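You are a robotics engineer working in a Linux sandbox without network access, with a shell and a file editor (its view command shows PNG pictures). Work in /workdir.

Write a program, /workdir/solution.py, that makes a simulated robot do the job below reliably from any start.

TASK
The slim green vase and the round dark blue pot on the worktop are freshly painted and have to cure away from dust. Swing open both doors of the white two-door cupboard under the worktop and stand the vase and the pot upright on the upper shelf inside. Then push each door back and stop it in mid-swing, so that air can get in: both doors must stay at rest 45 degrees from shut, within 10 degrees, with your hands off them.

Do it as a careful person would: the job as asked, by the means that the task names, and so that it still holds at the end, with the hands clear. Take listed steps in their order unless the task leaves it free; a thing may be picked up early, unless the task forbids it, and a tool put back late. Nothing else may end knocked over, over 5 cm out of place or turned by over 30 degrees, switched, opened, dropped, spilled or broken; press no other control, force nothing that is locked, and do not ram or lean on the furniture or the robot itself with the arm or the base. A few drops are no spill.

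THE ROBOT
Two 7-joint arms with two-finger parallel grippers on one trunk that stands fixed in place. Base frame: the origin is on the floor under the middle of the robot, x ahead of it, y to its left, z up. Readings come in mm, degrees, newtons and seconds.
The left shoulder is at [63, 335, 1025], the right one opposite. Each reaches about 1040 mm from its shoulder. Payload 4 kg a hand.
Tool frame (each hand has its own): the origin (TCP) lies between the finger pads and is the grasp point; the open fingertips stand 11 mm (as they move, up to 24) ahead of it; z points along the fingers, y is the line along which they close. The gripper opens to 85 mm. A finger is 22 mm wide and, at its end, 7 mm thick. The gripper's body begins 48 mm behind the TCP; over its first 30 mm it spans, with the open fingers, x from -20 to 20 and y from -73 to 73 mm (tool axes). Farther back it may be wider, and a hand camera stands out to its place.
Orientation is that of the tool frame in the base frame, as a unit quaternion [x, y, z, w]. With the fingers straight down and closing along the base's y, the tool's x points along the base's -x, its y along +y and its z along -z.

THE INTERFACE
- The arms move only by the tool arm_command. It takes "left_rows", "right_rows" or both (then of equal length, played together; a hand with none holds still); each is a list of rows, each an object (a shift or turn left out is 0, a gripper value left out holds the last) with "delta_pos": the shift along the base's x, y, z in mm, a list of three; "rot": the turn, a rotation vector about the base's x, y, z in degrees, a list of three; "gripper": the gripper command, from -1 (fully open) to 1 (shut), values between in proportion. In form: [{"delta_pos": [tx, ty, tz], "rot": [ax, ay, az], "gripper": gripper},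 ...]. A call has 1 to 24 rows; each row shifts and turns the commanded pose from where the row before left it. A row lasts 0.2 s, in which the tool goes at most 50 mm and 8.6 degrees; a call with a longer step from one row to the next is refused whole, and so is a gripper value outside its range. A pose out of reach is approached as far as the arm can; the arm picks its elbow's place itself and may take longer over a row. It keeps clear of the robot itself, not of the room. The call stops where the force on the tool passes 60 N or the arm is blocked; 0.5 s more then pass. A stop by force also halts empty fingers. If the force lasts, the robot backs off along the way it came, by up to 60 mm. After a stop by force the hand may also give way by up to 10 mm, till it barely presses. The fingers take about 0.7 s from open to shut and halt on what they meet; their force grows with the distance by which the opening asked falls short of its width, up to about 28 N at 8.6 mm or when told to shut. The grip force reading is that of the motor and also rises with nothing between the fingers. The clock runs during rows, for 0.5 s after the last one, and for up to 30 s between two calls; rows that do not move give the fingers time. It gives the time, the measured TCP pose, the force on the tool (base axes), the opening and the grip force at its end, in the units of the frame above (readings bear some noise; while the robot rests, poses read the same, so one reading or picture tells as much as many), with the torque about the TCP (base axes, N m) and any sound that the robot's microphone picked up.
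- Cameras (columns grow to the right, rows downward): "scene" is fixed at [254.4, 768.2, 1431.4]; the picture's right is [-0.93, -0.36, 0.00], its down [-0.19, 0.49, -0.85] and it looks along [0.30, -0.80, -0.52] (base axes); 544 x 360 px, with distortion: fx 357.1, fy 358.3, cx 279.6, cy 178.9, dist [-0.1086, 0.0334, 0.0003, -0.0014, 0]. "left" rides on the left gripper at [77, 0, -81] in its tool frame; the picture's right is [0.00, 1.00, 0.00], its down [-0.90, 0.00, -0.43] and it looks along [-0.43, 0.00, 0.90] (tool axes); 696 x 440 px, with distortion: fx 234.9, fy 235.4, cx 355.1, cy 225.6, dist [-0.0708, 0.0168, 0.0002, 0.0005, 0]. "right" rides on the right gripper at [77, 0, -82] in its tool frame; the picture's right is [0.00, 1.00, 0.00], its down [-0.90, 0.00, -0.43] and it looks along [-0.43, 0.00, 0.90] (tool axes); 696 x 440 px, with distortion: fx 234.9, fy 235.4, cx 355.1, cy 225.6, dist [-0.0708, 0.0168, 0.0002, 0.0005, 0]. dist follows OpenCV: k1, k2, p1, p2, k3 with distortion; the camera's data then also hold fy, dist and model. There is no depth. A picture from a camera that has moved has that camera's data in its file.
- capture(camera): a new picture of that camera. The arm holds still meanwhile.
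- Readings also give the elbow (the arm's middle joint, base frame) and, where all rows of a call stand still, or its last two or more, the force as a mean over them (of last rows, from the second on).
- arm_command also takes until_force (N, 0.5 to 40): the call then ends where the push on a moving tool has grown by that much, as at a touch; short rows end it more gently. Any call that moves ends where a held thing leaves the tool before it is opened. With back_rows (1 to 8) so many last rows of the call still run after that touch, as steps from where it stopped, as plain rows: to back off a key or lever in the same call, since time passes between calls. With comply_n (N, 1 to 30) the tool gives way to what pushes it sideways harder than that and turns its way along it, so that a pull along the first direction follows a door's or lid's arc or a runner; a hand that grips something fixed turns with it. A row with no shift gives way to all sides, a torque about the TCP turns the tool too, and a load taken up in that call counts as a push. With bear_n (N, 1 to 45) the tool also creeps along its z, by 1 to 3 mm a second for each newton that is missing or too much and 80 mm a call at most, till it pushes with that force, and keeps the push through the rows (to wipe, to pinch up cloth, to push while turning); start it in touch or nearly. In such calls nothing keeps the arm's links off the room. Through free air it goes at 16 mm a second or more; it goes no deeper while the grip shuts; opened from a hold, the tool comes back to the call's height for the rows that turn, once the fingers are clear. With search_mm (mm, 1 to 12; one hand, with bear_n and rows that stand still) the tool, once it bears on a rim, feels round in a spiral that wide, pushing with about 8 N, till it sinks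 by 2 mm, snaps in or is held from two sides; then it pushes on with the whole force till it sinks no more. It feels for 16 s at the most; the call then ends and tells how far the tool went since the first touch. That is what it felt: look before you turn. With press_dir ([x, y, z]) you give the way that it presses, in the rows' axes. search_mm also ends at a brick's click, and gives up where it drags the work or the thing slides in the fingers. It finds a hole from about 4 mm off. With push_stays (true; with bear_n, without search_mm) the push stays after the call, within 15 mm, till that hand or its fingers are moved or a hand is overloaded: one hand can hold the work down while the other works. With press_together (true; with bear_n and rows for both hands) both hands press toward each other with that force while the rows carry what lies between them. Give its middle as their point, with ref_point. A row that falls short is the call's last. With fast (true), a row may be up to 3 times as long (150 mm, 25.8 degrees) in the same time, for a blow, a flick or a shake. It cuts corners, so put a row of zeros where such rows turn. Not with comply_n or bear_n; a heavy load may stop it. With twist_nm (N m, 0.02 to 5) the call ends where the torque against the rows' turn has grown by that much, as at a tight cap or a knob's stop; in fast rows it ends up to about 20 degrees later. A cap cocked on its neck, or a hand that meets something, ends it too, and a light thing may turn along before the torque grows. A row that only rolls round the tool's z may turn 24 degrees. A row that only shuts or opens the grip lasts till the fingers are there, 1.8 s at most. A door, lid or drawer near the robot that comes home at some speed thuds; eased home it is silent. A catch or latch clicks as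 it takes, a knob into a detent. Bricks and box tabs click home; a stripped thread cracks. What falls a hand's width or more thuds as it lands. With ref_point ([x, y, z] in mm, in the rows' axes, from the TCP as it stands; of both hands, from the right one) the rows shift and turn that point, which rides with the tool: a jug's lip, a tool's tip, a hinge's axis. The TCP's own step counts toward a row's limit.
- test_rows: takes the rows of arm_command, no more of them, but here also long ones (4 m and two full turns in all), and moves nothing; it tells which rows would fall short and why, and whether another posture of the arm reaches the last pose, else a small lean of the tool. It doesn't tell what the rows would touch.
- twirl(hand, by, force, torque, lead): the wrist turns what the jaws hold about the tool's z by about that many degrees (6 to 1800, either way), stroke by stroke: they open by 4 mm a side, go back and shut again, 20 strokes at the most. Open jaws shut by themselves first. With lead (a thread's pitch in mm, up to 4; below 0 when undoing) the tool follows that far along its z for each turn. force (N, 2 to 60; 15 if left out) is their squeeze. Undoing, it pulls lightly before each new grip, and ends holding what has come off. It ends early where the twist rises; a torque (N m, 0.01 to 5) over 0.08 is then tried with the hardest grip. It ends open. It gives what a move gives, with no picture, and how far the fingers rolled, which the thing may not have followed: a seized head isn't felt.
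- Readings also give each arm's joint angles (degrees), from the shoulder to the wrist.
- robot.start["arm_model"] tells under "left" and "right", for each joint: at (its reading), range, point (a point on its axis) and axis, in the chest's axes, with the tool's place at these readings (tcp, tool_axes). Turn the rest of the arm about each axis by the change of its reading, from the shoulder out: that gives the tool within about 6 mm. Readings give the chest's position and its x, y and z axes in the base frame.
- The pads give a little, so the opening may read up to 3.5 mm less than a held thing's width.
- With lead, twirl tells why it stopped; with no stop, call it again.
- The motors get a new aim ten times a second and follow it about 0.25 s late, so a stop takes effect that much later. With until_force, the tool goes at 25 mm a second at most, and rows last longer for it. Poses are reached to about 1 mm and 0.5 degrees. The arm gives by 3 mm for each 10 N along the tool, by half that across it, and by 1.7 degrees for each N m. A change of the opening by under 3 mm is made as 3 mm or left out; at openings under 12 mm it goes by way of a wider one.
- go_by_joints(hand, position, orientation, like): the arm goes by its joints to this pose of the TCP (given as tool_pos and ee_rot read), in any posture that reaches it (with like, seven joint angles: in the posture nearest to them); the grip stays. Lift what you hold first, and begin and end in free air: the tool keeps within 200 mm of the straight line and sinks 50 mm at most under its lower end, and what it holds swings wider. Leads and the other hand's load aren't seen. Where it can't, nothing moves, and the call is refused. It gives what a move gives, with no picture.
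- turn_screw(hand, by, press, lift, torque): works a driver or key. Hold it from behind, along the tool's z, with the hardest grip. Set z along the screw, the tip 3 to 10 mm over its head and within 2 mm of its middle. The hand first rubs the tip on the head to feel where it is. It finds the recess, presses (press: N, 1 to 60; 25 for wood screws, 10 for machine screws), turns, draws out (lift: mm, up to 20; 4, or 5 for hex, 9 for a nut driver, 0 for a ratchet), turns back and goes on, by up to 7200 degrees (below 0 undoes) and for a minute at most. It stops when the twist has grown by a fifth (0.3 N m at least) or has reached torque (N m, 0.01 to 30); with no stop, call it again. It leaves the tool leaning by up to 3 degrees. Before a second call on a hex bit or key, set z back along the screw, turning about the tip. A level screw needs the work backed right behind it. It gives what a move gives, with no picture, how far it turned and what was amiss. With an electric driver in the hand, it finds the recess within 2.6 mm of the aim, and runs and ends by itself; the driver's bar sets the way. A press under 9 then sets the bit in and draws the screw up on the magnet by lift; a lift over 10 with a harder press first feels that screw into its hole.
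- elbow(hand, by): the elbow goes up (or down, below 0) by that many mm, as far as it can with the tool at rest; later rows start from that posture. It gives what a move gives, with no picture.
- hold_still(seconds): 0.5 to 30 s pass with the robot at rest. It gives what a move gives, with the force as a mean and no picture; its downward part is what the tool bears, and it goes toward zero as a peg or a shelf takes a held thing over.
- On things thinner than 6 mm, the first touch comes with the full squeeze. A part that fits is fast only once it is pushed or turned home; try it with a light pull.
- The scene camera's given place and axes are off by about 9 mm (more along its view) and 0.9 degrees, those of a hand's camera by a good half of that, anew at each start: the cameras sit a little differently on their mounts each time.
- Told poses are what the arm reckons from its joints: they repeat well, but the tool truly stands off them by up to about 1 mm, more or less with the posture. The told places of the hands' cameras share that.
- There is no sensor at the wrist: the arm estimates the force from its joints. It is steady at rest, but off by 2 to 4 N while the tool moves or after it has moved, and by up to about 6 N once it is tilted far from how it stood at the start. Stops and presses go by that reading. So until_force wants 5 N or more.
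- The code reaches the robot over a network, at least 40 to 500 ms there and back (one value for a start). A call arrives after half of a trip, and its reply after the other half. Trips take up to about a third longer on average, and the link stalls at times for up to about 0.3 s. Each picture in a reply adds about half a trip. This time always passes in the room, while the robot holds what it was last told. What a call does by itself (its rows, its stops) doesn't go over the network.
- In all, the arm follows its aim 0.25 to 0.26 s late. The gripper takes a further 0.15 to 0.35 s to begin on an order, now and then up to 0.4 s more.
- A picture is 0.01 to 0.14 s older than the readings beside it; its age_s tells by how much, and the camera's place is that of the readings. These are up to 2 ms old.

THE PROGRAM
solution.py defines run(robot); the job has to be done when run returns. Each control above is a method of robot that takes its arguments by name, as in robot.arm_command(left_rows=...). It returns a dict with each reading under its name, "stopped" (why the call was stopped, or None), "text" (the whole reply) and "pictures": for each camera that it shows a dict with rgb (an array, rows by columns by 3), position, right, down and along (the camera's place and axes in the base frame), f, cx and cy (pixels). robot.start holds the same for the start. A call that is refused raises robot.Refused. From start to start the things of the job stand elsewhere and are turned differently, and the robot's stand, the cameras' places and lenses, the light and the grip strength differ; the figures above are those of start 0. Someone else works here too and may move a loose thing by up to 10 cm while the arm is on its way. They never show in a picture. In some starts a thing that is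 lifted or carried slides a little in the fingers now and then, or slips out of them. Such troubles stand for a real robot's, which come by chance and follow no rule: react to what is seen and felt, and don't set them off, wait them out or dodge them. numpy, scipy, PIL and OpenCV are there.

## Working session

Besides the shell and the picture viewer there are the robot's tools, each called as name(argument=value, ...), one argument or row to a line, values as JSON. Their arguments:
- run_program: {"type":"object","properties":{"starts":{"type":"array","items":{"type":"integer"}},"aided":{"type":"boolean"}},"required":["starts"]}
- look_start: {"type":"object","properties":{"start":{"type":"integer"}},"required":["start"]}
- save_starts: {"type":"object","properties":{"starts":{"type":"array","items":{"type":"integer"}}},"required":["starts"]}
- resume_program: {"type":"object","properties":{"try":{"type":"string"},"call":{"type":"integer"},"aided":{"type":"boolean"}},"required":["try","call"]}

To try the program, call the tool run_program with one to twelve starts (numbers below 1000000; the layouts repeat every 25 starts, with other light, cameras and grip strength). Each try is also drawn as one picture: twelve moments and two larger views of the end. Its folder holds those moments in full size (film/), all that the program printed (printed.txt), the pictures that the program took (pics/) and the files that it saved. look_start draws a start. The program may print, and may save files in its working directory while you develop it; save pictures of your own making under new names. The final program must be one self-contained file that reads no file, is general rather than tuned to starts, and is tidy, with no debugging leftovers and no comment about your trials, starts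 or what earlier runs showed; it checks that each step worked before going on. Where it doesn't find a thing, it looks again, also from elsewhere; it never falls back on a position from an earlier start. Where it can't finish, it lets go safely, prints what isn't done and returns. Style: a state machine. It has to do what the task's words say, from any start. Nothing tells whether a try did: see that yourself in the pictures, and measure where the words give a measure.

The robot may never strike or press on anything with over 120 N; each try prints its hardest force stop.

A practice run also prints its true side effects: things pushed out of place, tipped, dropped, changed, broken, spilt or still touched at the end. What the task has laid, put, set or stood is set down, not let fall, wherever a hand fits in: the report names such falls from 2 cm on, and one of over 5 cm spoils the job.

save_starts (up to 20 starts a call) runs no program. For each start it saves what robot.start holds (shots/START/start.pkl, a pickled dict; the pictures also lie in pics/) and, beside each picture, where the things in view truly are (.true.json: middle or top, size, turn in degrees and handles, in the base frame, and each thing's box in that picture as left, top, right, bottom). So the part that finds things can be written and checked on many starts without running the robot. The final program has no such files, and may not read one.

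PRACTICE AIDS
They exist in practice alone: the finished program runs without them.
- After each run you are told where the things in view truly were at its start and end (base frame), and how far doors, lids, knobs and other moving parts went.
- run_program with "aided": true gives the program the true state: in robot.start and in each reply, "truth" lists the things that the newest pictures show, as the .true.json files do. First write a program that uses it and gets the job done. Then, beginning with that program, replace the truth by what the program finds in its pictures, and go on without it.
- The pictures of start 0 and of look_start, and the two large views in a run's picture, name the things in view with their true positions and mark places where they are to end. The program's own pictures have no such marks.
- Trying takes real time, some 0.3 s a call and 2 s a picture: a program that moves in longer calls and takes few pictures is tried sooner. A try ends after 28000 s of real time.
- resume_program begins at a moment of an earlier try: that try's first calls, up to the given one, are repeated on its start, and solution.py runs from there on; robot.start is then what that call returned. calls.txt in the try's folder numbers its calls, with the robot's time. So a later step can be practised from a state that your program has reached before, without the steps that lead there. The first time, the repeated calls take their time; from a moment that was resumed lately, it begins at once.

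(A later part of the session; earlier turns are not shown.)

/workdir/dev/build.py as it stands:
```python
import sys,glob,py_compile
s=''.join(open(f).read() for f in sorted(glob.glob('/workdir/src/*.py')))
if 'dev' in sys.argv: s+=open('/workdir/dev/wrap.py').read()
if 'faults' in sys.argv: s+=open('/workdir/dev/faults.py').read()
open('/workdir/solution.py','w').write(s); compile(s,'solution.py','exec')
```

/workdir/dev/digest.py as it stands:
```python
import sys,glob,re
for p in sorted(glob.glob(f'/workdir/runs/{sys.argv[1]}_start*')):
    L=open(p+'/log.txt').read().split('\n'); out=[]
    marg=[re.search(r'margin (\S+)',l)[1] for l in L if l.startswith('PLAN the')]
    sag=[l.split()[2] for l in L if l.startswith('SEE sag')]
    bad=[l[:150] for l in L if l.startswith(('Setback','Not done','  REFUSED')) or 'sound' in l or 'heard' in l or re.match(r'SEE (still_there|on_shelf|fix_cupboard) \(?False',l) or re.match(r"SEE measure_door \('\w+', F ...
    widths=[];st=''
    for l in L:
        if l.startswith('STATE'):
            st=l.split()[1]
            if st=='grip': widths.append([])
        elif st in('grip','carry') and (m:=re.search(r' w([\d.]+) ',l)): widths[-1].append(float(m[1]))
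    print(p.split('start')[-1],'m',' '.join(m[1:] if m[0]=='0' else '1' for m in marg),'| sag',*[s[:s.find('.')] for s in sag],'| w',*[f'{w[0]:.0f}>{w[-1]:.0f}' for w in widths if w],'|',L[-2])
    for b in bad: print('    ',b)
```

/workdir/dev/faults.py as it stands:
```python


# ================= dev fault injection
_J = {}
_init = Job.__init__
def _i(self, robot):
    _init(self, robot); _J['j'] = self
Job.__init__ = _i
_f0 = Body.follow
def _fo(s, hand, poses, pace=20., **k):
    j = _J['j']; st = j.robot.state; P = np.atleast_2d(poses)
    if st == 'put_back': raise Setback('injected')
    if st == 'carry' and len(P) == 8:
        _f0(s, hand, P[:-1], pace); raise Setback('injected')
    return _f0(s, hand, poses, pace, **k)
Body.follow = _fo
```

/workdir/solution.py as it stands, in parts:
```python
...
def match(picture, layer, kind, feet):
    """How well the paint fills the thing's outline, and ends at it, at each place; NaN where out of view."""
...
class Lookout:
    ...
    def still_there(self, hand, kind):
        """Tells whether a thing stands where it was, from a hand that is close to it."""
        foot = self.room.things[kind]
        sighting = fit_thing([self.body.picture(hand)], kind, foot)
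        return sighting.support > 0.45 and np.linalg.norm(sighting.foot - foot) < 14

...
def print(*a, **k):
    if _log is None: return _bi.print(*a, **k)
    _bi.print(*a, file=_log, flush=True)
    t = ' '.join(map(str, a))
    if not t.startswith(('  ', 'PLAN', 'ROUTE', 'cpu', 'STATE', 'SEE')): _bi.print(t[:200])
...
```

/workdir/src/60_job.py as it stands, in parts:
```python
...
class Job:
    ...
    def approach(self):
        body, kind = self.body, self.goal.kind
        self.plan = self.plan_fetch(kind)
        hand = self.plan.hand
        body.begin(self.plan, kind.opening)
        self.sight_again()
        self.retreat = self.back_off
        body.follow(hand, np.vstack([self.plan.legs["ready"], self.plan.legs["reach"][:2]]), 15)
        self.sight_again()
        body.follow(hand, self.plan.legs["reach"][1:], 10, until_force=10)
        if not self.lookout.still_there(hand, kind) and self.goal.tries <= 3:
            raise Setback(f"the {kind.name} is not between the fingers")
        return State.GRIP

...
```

run_program(
  starts=[224,227,228,233,238,239,242,244,246,225,226,248],
)

```text
start 224: the program ran to its end; ended at 396 s after 150 calls; force stops 0; side effects: none; picture: runs/022_start224/film.png
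truly, at the start (base frame, mm): left paint cupboard door middle [757.0, 253.0, 490.0], turned to 0.0 degrees (shut 0.0, open 108.0); right paint cupboard door middle [757.0, -195.0, 490.0], turned to 0.0 degrees (shut 0.0, open 108.0); poured vase middle [803.0, -189.0, 945.0], turned 92.0 degrees; marbled pot middle [850.0, -33.0, 920.0], turned 0.0 degrees
truly, at the end (base frame, mm): left paint cupboard door middle [598.0, 311.0, 490.0], turned to 44.3 degrees (shut 0.0, open 108.0); right paint cupboard door middle [595.0, -256.0, 490.0], turned to 45.3 degrees (shut 0.0, open 108.0); poured vase middle [884.0, -18.0, 575.0], turned 92.0 degrees; marbled pot middle [878.0, -246.0, 550.0], turned -40.0 degrees
truly, parts that move: left paint cupboard door turns from 0 (shut) to 108 (open) degrees: 0 at the start, 0 to 96.3 on the way, 44.3 at the end; right paint cupboard door turns from 0 (shut) to 108 (open) degrees: 0 at the start, 0 to 96.3 on the way, 45.3 at the end; kitchen scale tare button slides from 0 (shut) to 2 (open) mm: -0 at the start, -0 to -0 on the way, -0 at the end
The left door stands at 44.2 degrees.
The right door stands at 45.0 degrees.
The job is done.

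start 227: the program ran to its end; ended at 442 s after 164 calls; force stops 0; side effects: none; picture: runs/022_start227/film.png
truly, at the start (base frame, mm): left paint cupboard door middle [657.0, 3.0, 490.0], turned to 0.0 degrees (shut 0.0, open 108.0); right paint cupboard door middle [657.0, -445.0, 490.0], turned to 0.0 degrees (shut 0.0, open 108.0); poured vase middle [874.0, -138.0, 945.0], turned -37.0 degrees; marbled pot middle [676.0, -253.0, 920.0], turned -177.0 degrees; kitchen scale tare button middle [784.0, 63.0, 889.0], slid to -0.0 (shut 0.0, open 2.0); kitchen scale middle [870.0, 118.0, 879.0], turned -90.0 degrees; mixing cup middle [770.0, 330.0, 917.0], turned 0.0 degrees
truly, at the end (base frame, mm): left paint cupboard door middle [497.0, 62.0, 490.0], turned to 44.6 degrees (shut 0.0, open 108.0); right paint cupboard door middle [497.0, -504.0, 490.0], turned to 44.7 degrees (shut 0.0, open 108.0); poured vase middle [776.0, 38.0, 575.0], turned -38.0 degrees; marbled pot middle [768.0, -117.0, 550.0], turned -128.0 degrees
truly, parts that move: left paint cupboard door turns from 0 (shut) to 108 (open) degrees: 0 at the start, 0 to 97.2 on the way, 44.6 at the end; right paint cupboard door turns from 0 (shut) to 108 (open) degrees: 0 at the start, 0 to 96.4 on the way, 44.7 at the end; kitchen scale tare button slides from 0 (shut) to 2 (open) mm: -0 at the start, -0 to -0 on the way, -0 at the end; top supply chest drawer slides from 0 (shut) to 445 (open) mm: 0 at the start, 0 to 0 on the way, 0 at the end
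The left door stands at 44.2 degrees.
The right door stands at 44.8 degrees.
The job is done.

start 228: the program ran to its end; ended at 357 s after 148 calls; force stops 0; side effects: none; picture: runs/022_start228/film.png
truly, at the start (base frame, mm): left paint cupboard door middle [657.0, 403.0, 490.0], turned to 0.0 degrees (shut 0.0, open 108.0); right paint cupboard door middle [657.0, -45.0, 490.0], turned to 0.0 degrees (shut 0.0, open 108.0); poured vase middle [868.0, 221.0, 945.0], turned 60.0 degrees; marbled pot middle [693.0, 250.0, 920.0], turned 0.0 degrees; kitchen scale tare button middle [727.0, 345.0, 889.0], slid to -0.0 (shut 0.0, open 2.0); rinse tub middle [773.0, -50.0, 930.0], turned 0.0 degrees; kitchen scale middle [813.0, 400.0, 879.0], turned -90.0 degrees
truly, at the end (base frame, mm): left paint cupboard door middle [497.0, 461.0, 490.0], turned to 44.5 degrees (shut 0.0, open 108.0); right paint cupboard door middle [494.0, -107.0, 490.0], turned to 45.7 degrees (shut 0.0, open 108.0); poured vase middle [776.0, -47.0, 575.0], turned 0.0 degrees; marbled pot middle [783.0, 124.0, 550.0], turned -35.0 degrees
truly, parts that move: left paint cupboard door turns from 0 (shut) to 108 (open) degrees: 0 at the start, 0 to 96.6 on the way, 44.5 at the end; right paint cupboard door turns from 0 (shut) to 108 (open) degrees: 0 at the start, 0 to 96.5 on the way, 45.7 at the end; kitchen scale tare button slides from 0 (shut) to 2 (open) mm: -0 at the start, -0 to -0 on the way, -0 at the end; top supply chest drawer slides from 0 (shut) to 445 (open) mm: 0 at the start, 0 to 0 on the way, 0 at the end
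The left door stands at 44.2 degrees.
The right door stands at 45.8 degrees.
The job is done.

start 233: the program ran to its end; ended at 415 s after 154 calls; force stops 0; side effects: none; picture: runs/022_start233/film.png
truly, at the start (base frame, mm): left paint cupboard door middle [604.0, 254.0, 490.0], turned to 0.0 degrees (shut 0.0, open 108.0); right paint cupboard door middle [921.0, -63.0, 490.0], turned to 0.0 degrees (shut 0.0, open 108.0); poured vase middle [810.0, 144.0, 945.0], turned -174.0 degrees; marbled pot middle [884.0, 246.0, 920.0], turned -44.0 degrees; kitchen scale tare button middle [762.0, 276.0, 889.0], slid to -0.0 (shut 0.0, open 2.0); mixing cup middle [453.0, 566.0, 917.0], turned 45.0 degrees
truly, at the end (base frame, mm): left paint cupboard door middle [451.0, 183.0, 490.0], turned to 44.2 degrees (shut 0.0, open 108.0); right paint cupboard door middle [849.0, -220.0, 490.0], turned to 45.4 degrees (shut 0.0, open 108.0); poured vase middle [742.0, 298.0, 575.0], turned -172.0 degrees; top paint cupboard shelf top [955.0, 289.0, 500.0], turned -45.0 degrees; marbled pot middle [855.0, 178.0, 550.0], turned -26.0 degrees; sponge middle [177.0, 841.0, 886.0]
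truly, parts that move: left paint cupboard door turns from 0 (shut) to 108 (open) degrees: 0 at the start, 0 to 79.2 on the way, 44.2 at the end; right paint cupboard door turns from 0 (shut) to 108 (open) degrees: 0 at the start, 0 to 90.2 on the way, 45.4 at the end; kitchen scale tare button slides from 0 (shut) to 2 (open) mm: -0 at the start, -0 to -0 on the way, -0 at the end; top supply chest drawer slides from 0 (shut) to 445 (open) mm: 0 at the start, 0 to 0 on the way, 0 at the end
The left door stands at 44.5 degrees.
The right door stands at 45.5 degrees.
The job is done.

start 238: the program ran to its end; ended at 389 s after 154 calls; force stops 0; side effects: none; picture: runs/022_start238/film.png
truly, at the start (base frame, mm): left paint cupboard door middle [604.0, 325.0, 490.0], turned to 0.0 degrees (shut 0.0, open 108.0); right paint cupboard door middle [921.0, 8.0, 490.0], turned to 0.0 degrees (shut 0.0, open 108.0); poured vase middle [873.0, 355.0, 945.0], turned -8.0 degrees; marbled pot middle [713.0, 267.0, 920.0], turned 104.0 degrees; kitchen scale tare button middle [640.0, 469.0, 889.0], slid to -0.0 (shut 0.0, open 2.0); mixing cup middle [453.0, 636.0, 917.0], turned 45.0 degrees; kitchen scale middle [662.0, 568.0, 879.0], turned -45.0 degrees
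truly, at the end (base frame, mm): left paint cupboard door middle [450.0, 253.0, 490.0], turned to 44.5 degrees (shut 0.0, open 108.0); right paint cupboard door middle [849.0, -145.0, 490.0], turned to 44.3 degrees (shut 0.0, open 108.0); poured vase middle [753.0, 328.0, 575.0], turned 54.0 degrees; top paint cupboard shelf top [955.0, 360.0, 500.0], turned -45.0 degrees; marbled pot middle [867.0, 238.0, 550.0], turned 82.0 degrees; sponge middle [177.0, 912.0, 886.0]; mixing cup middle [453.0, 636.0, 917.0], turned 45.0 degrees
truly, parts that move: left paint cupboard door turns from 0 (shut) to 108 (open) degrees: 0 at the start, 0 to 79.1 on the way, 44.5 at the end; right paint cupboard door turns from 0 (shut) to 108 (open) degrees: 0 at the start, 0 to 95.4 on the way, 44.3 at the end; kitchen scale tare button slides from 0 (shut) to 2 (open) mm: -0 at the start, -0 to -0 on the way, -0 at the end; top supply chest drawer slides from 0 (shut) to 445 (open) mm: 0 at the start, 0 to 0 on the way, 0 at the end
The left door stands at 44.5 degrees.
The right door stands at 44.2 degrees.
The job is done.

start 239: the program ran to its end; ended at 439 s after 147 calls; force stops 0; side effects: none; picture: runs/022_start239/film.png
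truly, at the start (base frame, mm): left paint cupboard door middle [657.0, 403.0, 490.0], turned to 0.0 degrees (shut 0.0, open 108.0); right paint cupboard door middle [657.0, -45.0, 490.0], turned to 0.0 degrees (shut 0.0, open 108.0); poured vase middle [858.0, -28.0, 945.0], turned 71.0 degrees; marbled pot middle [750.0, 128.0, 920.0], turned 0.0 degrees; rinse tub middle [830.0, -172.0, 930.0], turned 0.0 degrees
truly, at the end (base frame, mm): left paint cupboard door middle [497.0, 462.0, 490.0], turned to 44.6 degrees (shut 0.0, open 108.0); right paint cupboard door middle [495.0, -105.0, 490.0], turned to 45.2 degrees (shut 0.0, open 108.0); poured vase middle [777.0, -30.0, 575.0], turned 60.0 degrees; marbled pot middle [768.0, 161.0, 550.0], turned 23.0 degrees
truly, parts that move: left paint cupboard door turns from 0 (shut) to 108 (open) degrees: 0 at the start, 0 to 96.8 on the way, 44.6 at the end; right paint cupboard door turns from 0 (shut) to 108 (open) degrees: 0 at the start, 0 to 95.9 on the way, 45.2 at the end; kitchen scale tare button slides from 0 (shut) to 2 (open) mm: -0 at the start, -0 to -0 on the way, -0 at the end; top supply chest drawer slides from 0 (shut) to 445 (open) mm: 0 at the start, 0 to 0 on the way, 0 at the end
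The left door stands at 44.5 degrees.
The right door stands at 45.2 degrees.
The job is done.

start 242: the program ran to its end; ended at 395 s after 154 calls; force stops 0; side effects: none; picture: runs/022_start242/film.png
truly, at the start (base frame, mm): left paint cupboard door middle [657.0, 403.0, 490.0], turned to 0.0 degrees (shut 0.0, open 108.0); right paint cupboard door middle [657.0, -45.0, 490.0], turned to 0.0 degrees (shut 0.0, open 108.0); poured vase middle [894.0, 111.0, 945.0], turned 37.0 degrees; marbled pot middle [729.0, 74.0, 920.0], turned -25.0 degrees; rinse tub middle [830.0, -162.0, 930.0], turned 0.0 degrees; kitchen scale tare button middle [784.0, 233.0, 889.0], slid to -0.0 (shut 0.0, open 2.0)
truly, at the end (base frame, mm): left paint cupboard door middle [497.0, 461.0, 490.0], turned to 44.5 degrees (shut 0.0, open 108.0); right paint cupboard door middle [493.0, -107.0, 490.0], turned to 45.9 degrees (shut 0.0, open 108.0); poured vase middle [776.0, 62.0, 575.0], turned 83.0 degrees; marbled pot middle [774.0, -92.0, 550.0], turned 3.0 degrees
truly, parts that move: left paint cupboard door turns from 0 (shut) to 108 (open) degrees: 0 at the start, 0 to 96.6 on the way, 44.5 at the end; right paint cupboard door turns from 0 (shut) to 108 (open) degrees: 0 at the start, 0 to 96.2 on the way, 45.9 at the end; kitchen scale tare button slides from 0 (shut) to 2 (open) mm: -0 at the start, -0 to -0 on the way, -0 at the end; top supply chest drawer slides from 0 (shut) to 445 (open) mm: 0 at the start, 0 to 0 on the way, 0 at the end
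The left door stands at 44.0 degrees.
The right door stands at 46.0 degrees.
The job is done.

start 244: the program ran to its end; ended at 362 s after 146 calls; force stops 0; side effects: none; picture: runs/022_start244/film.png
truly, at the start (base frame, mm): left paint cupboard door middle [657.0, 103.0, 490.0], turned to 0.0 degrees (shut 0.0, open 108.0); right paint cupboard door middle [657.0, -345.0, 490.0], turned to 0.0 degrees (shut 0.0, open 108.0); poured vase middle [877.0, -156.0, 945.0], turned -9.0 degrees; marbled pot middle [683.0, -117.0, 920.0], turned 101.0 degrees; rinse tub middle [830.0, -301.0, 930.0], turned 0.0 degrees
truly, at the end (base frame, mm): left paint cupboard door middle [497.0, 162.0, 490.0], turned to 44.6 degrees (shut 0.0, open 108.0); right paint cupboard door middle [495.0, -406.0, 490.0], turned to 45.3 degrees (shut 0.0, open 108.0); poured vase middle [780.0, -128.0, 575.0], turned 19.0 degrees; top paint cupboard shelf top [930.0, -121.0, 500.0], turned -90.0 degrees; marbled pot middle [774.0, 32.0, 550.0], turned 77.0 degrees
truly, parts that move: left paint cupboard door turns from 0 (shut) to 108 (open) degrees: 0 at the start, 0 to 96.7 on the way, 44.6 at the end; right paint cupboard door turns from 0 (shut) to 108 (open) degrees: 0 at the start, 0 to 96.2 on the way, 45.3 at the end; top supply chest drawer slides from 0 (shut) to 445 (open) mm: 0 at the start, 0 to 0 on the way, 0 at the end; second supply chest drawer slides from 0 (shut) to 445 (open) mm: 0 at the start, 0 to 0 on the way, 0 at the end; third supply chest drawer slides from 0 (shut) to 445 (open) mm: 0 at the start, 0 to 0 on the way, 0 at the end; kitchen scale tare button slides from 0 (shut) to 2 (open) mm: -0 at the start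, -0 to -0 on the way, -0 at the end
The left door stands at 44.5 degrees.
The right door stands at 45.2 degrees.
The job is done.

start 246: the program ran to its end; ended at 381 s after 148 calls; force stops 0; side effects: none; picture: runs/022_start246/film.png
truly, at the start (base frame, mm): left paint cupboard door middle [707.0, 353.0, 490.0], turned to 0.0 degrees (shut 0.0, open 108.0); right paint cupboard door middle [707.0, -95.0, 490.0], turned to 0.0 degrees (shut 0.0, open 108.0); poured vase middle [946.0, 279.0, 945.0], turned -42.0 degrees; marbled pot middle [765.0, 254.0, 920.0], turned -93.0 degrees
truly, at the end (base frame, mm): left paint cupboard door middle [547.0, 412.0, 490.0], turned to 44.7 degrees (shut 0.0, open 108.0); right paint cupboard door middle [545.0, -155.0, 490.0], turned to 45.3 degrees (shut 0.0, open 108.0); poured vase middle [821.0, -58.0, 575.0], turned -80.0 degrees; top paint cupboard shelf top [980.0, 129.0, 500.0], turned -90.0 degrees; marbled pot middle [828.0, 98.0, 550.0], turned -68.0 degrees
truly, parts that move: left paint cupboard door turns from 0 (shut) to 108 (open) degrees: 0 at the start, 0 to 96.6 on the way, 44.7 at the end; right paint cupboard door turns from 0 (shut) to 108 (open) degrees: 0 at the start, 0 to 96.2 on the way, 45.3 at the end; kitchen scale tare button slides from 0 (shut) to 2 (open) mm: -0 at the start, -0 to -0 on the way, -0 at the end
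The left door stands at 44.2 degrees.
The right door stands at 45.5 degrees.
The job is done.

start 225: the program ran to its end; ended at 353 s after 150 calls; force stops 0; side effects: none; picture: runs/022_start225/film.png
truly, at the start (base frame, mm): left paint cupboard door middle [657.0, 3.0, 490.0], turned to 0.0 degrees (shut 0.0, open 108.0); right paint cupboard door middle [657.0, -445.0, 490.0], turned to 0.0 degrees (shut 0.0, open 108.0); poured vase middle [773.0, -236.0, 945.0], turned -84.0 degrees; marbled pot middle [888.0, -110.0, 920.0], turned 8.0 degrees; kitchen scale tare button middle [784.0, 30.0, 889.0], slid to -0.0 (shut 0.0, open 2.0)
truly, at the end (base frame, mm): left paint cupboard door middle [497.0, 61.0, 490.0], turned to 44.4 degrees (shut 0.0, open 108.0); right paint cupboard door middle [496.0, -504.0, 490.0], turned to 44.9 degrees (shut 0.0, open 108.0); poured vase middle [773.0, -159.0, 575.0], turned -70.0 degrees; marbled pot middle [780.0, 18.0, 550.0], turned 21.0 degrees
truly, parts that move: left paint cupboard door turns from 0 (shut) to 108 (open) degrees: 0 at the start, 0 to 96.6 on the way, 44.4 at the end; right paint cupboard door turns from 0 (shut) to 108 (open) degrees: 0 at the start, 0 to 95.8 on the way, 44.9 at the end; kitchen scale tare button slides from 0 (shut) to 2 (open) mm: -0 at the start, -0 to -0 on the way, -0 at the end; top supply chest drawer slides from 0 (shut) to 445 (open) mm: 0 at the start, 0 to 0 on the way, 0 at the end
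The left door stands at 44.2 degrees.
The right door stands at 45.2 degrees.
The job is done.

start 226: the program ran to its end; ended at 396 s after 158 calls; force stops 0; side effects: none; picture: runs/022_start226/film.png
truly, at the start (base frame, mm): left paint cupboard door middle [657.0, 103.0, 490.0], turned to 0.0 degrees (shut 0.0, open 108.0); right paint cupboard door middle [657.0, -345.0, 490.0], turned to 0.0 degrees (shut 0.0, open 108.0); poured vase middle [670.0, -244.0, 945.0], turned -131.0 degrees; marbled pot middle [882.0, -220.0, 920.0], turned -172.0 degrees
truly, at the end (base frame, mm): left paint cupboard door middle [498.0, 161.0, 490.0], turned to 44.3 degrees (shut 0.0, open 108.0); right paint cupboard door middle [493.0, -407.0, 490.0], turned to 45.8 degrees (shut 0.0, open 108.0); poured vase middle [778.0, 114.0, 575.0], turned -155.0 degrees; marbled pot middle [772.0, -56.0, 550.0], turned -142.0 degrees
truly, parts that move: left paint cupboard door turns from 0 (shut) to 108 (open) degrees: 0 at the start, 0 to 96.8 on the way, 44.3 at the end; right paint cupboard door turns from 0 (shut) to 108 (open) degrees: 0 at the start, 0 to 96 on the way, 45.8 at the end; second supply chest drawer slides from 0 (shut) to 445 (open) mm: 0 at the start, 0 to 0 on the way, 0 at the end; top supply chest drawer slides from 0 (shut) to 445 (open) mm: 0 at the start, 0 to 0 on the way, 0 at the end; third supply chest drawer slides from 0 (shut) to 445 (open) mm: 0 at the start, 0 to 0 on the way, 0 at the end; kitchen scale tare button slides from 0 (shut) to 2 (open) mm: -0 at the start, -0 to -0 on the way, -0 at the end
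The left door stands at 44.5 degrees.
The right door stands at 45.0 degrees.
The job is done.

start 248: the program ran to its end; ended at 344 s after 143 calls; force stops 0; side effects: none; picture: runs/022_start248/film.png
truly, at the start (base frame, mm): left paint cupboard door middle [657.0, 503.0, 490.0], turned to 0.0 degrees (shut 0.0, open 108.0); right paint cupboard door middle [657.0, 55.0, 490.0], turned to 0.0 degrees (shut 0.0, open 108.0); poured vase middle [727.0, 263.0, 945.0], turned -142.0 degrees; marbled pot middle [889.0, 146.0, 920.0], turned 66.0 degrees; kitchen scale tare button middle [784.0, 376.0, 889.0], slid to -0.0 (shut 0.0, open 2.0)
truly, at the end (base frame, mm): left paint cupboard door middle [498.0, 561.0, 490.0], turned to 44.3 degrees (shut 0.0, open 108.0); right paint cupboard door middle [494.0, -7.0, 490.0], turned to 45.7 degrees (shut 0.0, open 108.0); poured vase middle [773.0, 103.0, 575.0], turned -134.0 degrees; marbled pot middle [778.0, 533.0, 550.0], turned 75.0 degrees
truly, parts that move: left paint cupboard door turns from 0 (shut) to 108 (open) degrees: 0 at the start, 0 to 96.4 on the way, 44.3 at the end; right paint cupboard door turns from 0 (shut) to 108 (open) degrees: 0 at the start, 0 to 96.8 on the way, 45.7 at the end; kitchen scale tare button slides from 0 (shut) to 2 (open) mm: -0 at the start, -0 to -0 on the way, -0 at the end; second supply chest drawer slides from 0 (shut) to 445 (open) mm: 0 at the start, 0 to 0 on the way, 0 at the end
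The left door stands at 44.0 degrees.
The right door stands at 45.8 degrees.
The job is done.
```

```bash
cd /workdir; python3 dev/digest.py 022; grep -h -A3 'PLAN the right door' runs/022_start233/log.txt | cut -c1-260 | head -20; cat runs/022_start233/printed.txt
```

```text
224 m 1 1 1 1 .88 .81 1 1 | sag 1 1 5 9 | w 41>41 10>8 | cpu 50
225 m .93 1 1 1 .73 .61 1 1 | sag -2 -5 4 6 | w 40>40 11>9 | cpu 57
226 m 1 1 1 1 .81 .77 1 1 | sag 1 -2 -4 3 | w 40>40 11>11 | cpu 53
227 m .94 1 1 1 .73 .75 1 1 | sag -2 -1 1 0 | w 40>40 12>11 | cpu 67
     SEE measure_door ('left', False, np.float64(44.25)) 0.0s
     SEE measure_door ('right', False, np.float64(44.75)) 0.0s
228 m 1 1 1 1 .77 .65 1 1 | sag 2 -0 4 1 | w 40>40 11>7 | cpu 60
233 m 1 1 1 .31 1 .88 .59 1 .99 | sag -0 13 4 7 | w 40>40 11>8 | cpu 110
238 m 1 .94 1 .69 .80 .71 .97 .90 | sag -0 -1 1 4 | w 41>41 11>9 | cpu 56
239 m 1 1 1 1 .77 .83 1 1 | sag -3 -0 3 4 | w 41>41 12>11 | cpu 133
242 m 1 1 1 1 .78 .61 1 1 | sag -2 -2 1 0 | w 41>41 11>10 | cpu 57
244 m 1 .98 1 1 .69 .73 1 1 | sag -0 -1 2 5 | w 40>40 11>10 | cpu 60
246 m 1 1 1 .96 .75 .79 1 1 | sag 0 -7 4 6 | w 40>40 11>7 | cpu 74
248 m 1 1 1 1 .77 .63 1 .96 | sag -0 0 2 3 | w 40>40 11>8 | cpu 53
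     SEE measure_door ('right', False, np.float64(96.25)) 0.0s
PLAN the right door's edge right margin 0.31 merit 0.20 21.2s {'along_first': 420, 'along_last': 420, 'pitch_first': 60, 'pitch_last': 45} [ 37  37  15  86  17  35 -52] push12:jump=0.31 push7:jump=0.47 push6:jump=0.5
PLAN the right door's edge right margin 1.00 merit 0.90 1.5s {'along_first': 379, 'along_last': 382, 'pitch_first': 107, 'pitch_last': 112} [ 49  60  72  64 126 -72  -3] 
  51 t152 arm_c r [ 657.2 -242.7  752.8] F[-1.  -1.7  0.8] w85.1 q[-11  74  16  77  94 -85 -28]  
ROUTE right 2 0.2s
  52 t155 go_by r [ 653.5 -403.2  853.3] F[-0.2 -2.6  0. ] w85.1 q[-17  65  33  73  97 -98 -21] dq 2 
--
PLAN the right door's edge right margin 0.99 merit 0.90 1.5s {'along_first': 378, 'along_last': 378, 'pitch_first': 112, 'pitch_last': 112} [ -16   68   31   18  -50   89 -111] 
  137 t381 go_by r [ 367.1 -769.2 1139. ] F[-0.6 -1.  -1. ] w85.1 q[-39  20  24  67  -9  79 -45] dq 1 
  138 t383 go_by r [ 624.5 -702.  1060. ] F[ 1.1 -2.3  0. ] w85.1 q[-28  44  27  43 -28  83 -78] dq 2 
  139 t386 go_by r [ 800.7 -489.7  928.2] F[-0.5 -1.7 -0.1] w85.1 q[ -16   68   31   18  -49   89 -111] dq 0 
The left door stands at 44.5 degrees.
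The right door stands at 45.5 degrees.
The job is done.
```

View /workdir/runs/022_start233/film.png

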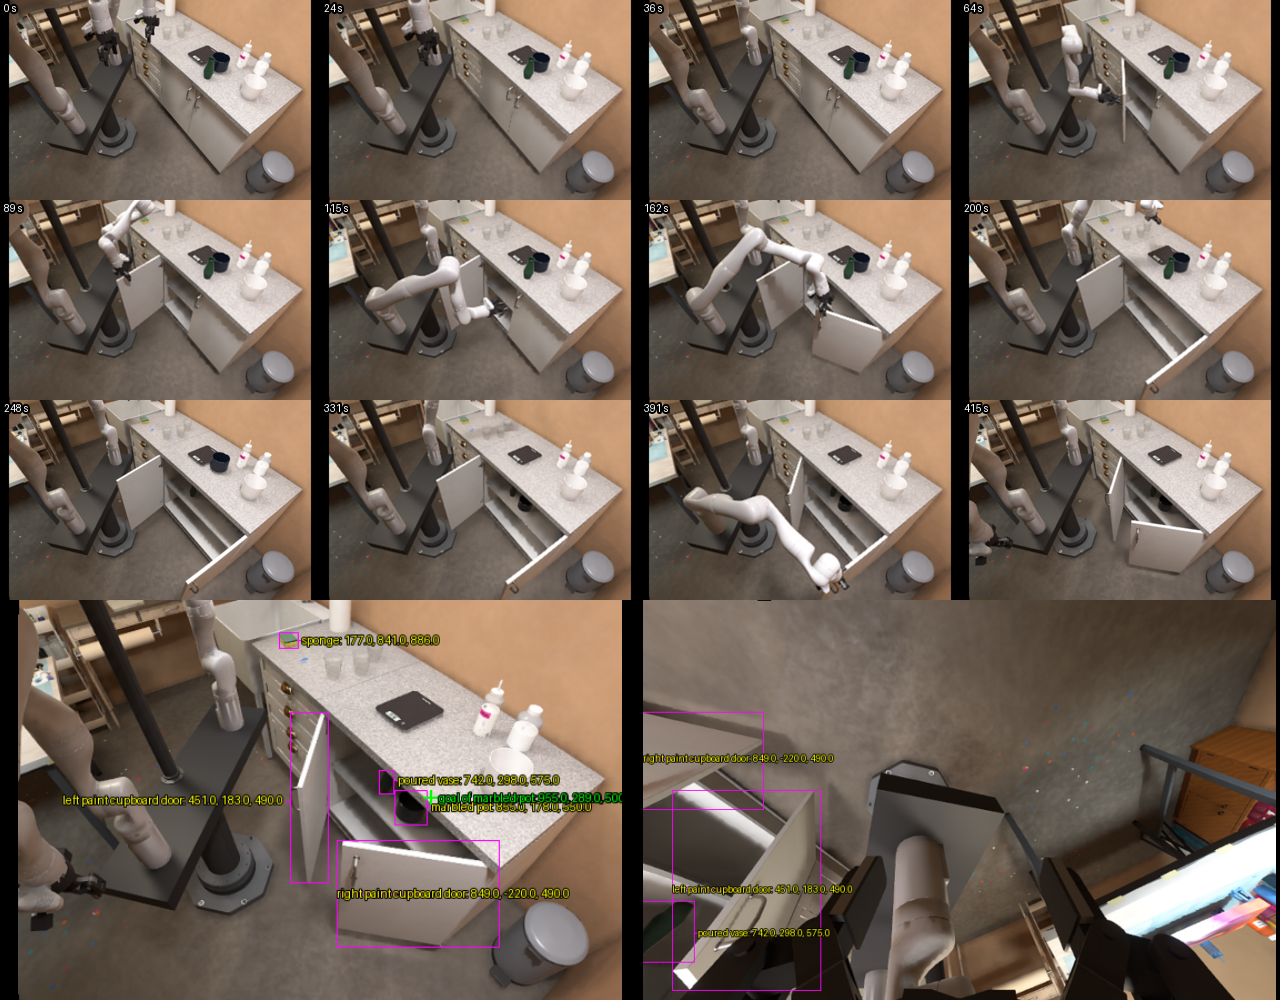

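```bash
cd /workdir && python3 dev/build.py && wc solution.py && awk 'length>120{print "long: "FNR}' solution.py; grep -n -i -E 'truth|open\(|pickle|debug|todo|start [0-9]|trial|earlier|aided|import os|sleep' solution.py; echo ---; grep -n '#' solution.py; echo ---; grep -n 'print(' solution.py; python3 - <<'E'
import re
L=open('/workdir/solution.py').read().split('\n')
for i,l in enumerate(L):
    if l.rstrip()!=l: print('trailing',i+1)
    if re.match(r'(def|class|@|# -----)',l) and not L[i-1].startswith('@'):
        b=0
        while L[i-1-b]=='': b+=1
        if b!=2 and not L[i-1-b].startswith('#'): print('blank',i+1,b,l[:40])
    if i>2 and l=='' and L[i-1]=='' and L[i-2]=='': print('3 blanks',i+1)
E
```

```text
 1584  8932 77765 solution.py
---
22:# The furniture, in the cupboard's frame: the origin is on the floor under the seam between the
23:# door faces, u points into the cupboard, v to the left and z up.
41:    levels: tuple       # heights above its foot
42:    radii: tuple        # its radius at these heights
44:    grip_aside: float = 0   # from its axis to the TCP, along the closing line
45:    grip_short: float = 0   # how far the TCP stays behind the gripped spot
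143:# ---------------------------------------------------------------- the arms and the room
241:    load: tuple = None                          # a kind and the side of the tool that it is on
242:    door: tuple = None                          # the door that moves along and its angle at each pose
243:    touch: dict = field(default_factory=dict)   # solid: the parts that may meet it
244:    clutter_height: float = 160.0               # the worktop counts as crowded up to this height
268:        self.things = {}        # kind: its foot
327:    way: object         # a function from free parameters to legs and a cost
328:    bounds: dict        # parameter: its range
329:    choice: dict        # parameter: its chosen value
330:    legs: dict          # name: poses (steps, 5)
465:# ---------------------------------------------------------------- ways of doing each move
466:# Each function gives an option for the planner: the hand, the way and the ranges of its parameters.
588:# ---------------------------------------------------------------- pictures
595:        self.mount = body.mounts[camera]      # the camera's shift and turn from its told place
688:# ---------------------------------------------------------------- finding the cupboard
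696:    bright_side: tuple = None     # a direction from the edge to its brighter side; None for a dark gap
697:    face: tuple = (0, 0, 1)       # it is seen only from this side
787:    agreeing: Counter     # edge's name: how many of its pieces lie where the fit has them
843:    contrast[depth > TOP_FRONT - 15] = np.nan     # hidden under the worktop
848:# ---------------------------------------------------------------- finding the things
853:    support: float        # the share of its outline in view that shows as an edge
854:    coverage: float = 1   # the share of its outline that is in view
998:# ---------------------------------------------------------------- moving the real arms
1126:# ---------------------------------------------------------------- keeping the room model up to date
1137:        self.shut_views = []      # the pictures of the shut cupboard that its place rests on
1219:# ---------------------------------------------------------------- the job
1264:        self.retreat = None       # frees the hand that is at work if its step fails
1265:        self.load = None          # while a thing is held: its foot in the tool's frame
1288:    # -- getting to know the room
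1322:    # -- the doors
1414:    # -- the vase and the pot
1420:        # The scene camera is far off: on a retry it does not overrule what a hand has seen.
1535:    # -- getting out of trouble
---
1275:                print(f"Setback in {state.name}: {trouble}")
1278:        print("Not done: " + "; ".join(undone) if undone else "The job is done.")
1409:                print(f"The {goal.door} door stands at {self.room.doors[goal.door]:.1f} degrees.")
blank 143 0 # --------------------------------------
```

```bash
cd /workdir && python3 - <<'E'
def sub(f,a,b,n=1):
    s=open(f).read(); assert s.count(a)==n,(f,a,s.count(a)); open(f,'w').write(s.replace(a,b))
s=open('src/20_model.py').read(); open('src/20_model.py','w').write('\n\n'+s.lstrip('\n'))
s=open('src/10_head.py').read(); open('src/10_head.py','w').write(s.rstrip('\n')+'\n')
sub('src/60_job.py','''        if not self.lookout.still_there(hand, kind) and self.goal.tries <= 3:
''','''        # The fingers may hide too much of the thing, so after some attempts the grip's width decides.
        if self.goal.tries <= 3 and not self.lookout.still_there(hand, kind):
''')
sub('src/60_job.py','''        # The scene camera is far off: on a retry it does not overrule what a hand has seen.
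''','''        # The scene camera is distant: on a retry it does not overrule what a hand has seen.
''')
E
python3 dev/build.py && sed -n 136,148p solution.py && tail -5 solution.py && md5sum solution.py && cp solution.py dev/final_v1.py
```

```text
        return self.to_base(columns(u, v, z))

    def door_angle_at(self, door, point, inward):
        """The angle of a door that has the point at the given depth behind its outer face."""
        u, v, _ = self.from_base(point)
        across = HINGE_V - SIDE[door] * v
        return np.degrees(np.arctan2(-u, across) + np.arcsin(inward / np.hypot(u, across)))


# ---------------------------------------------------------------- the arms and the room

class Arm:
    """Kinematics of one arm, for many postures at once."""
        return State.FINISH


def run(robot):
    Job(robot).run()
603fac3ce0324cdd87052c92d08503b6  solution.py
```

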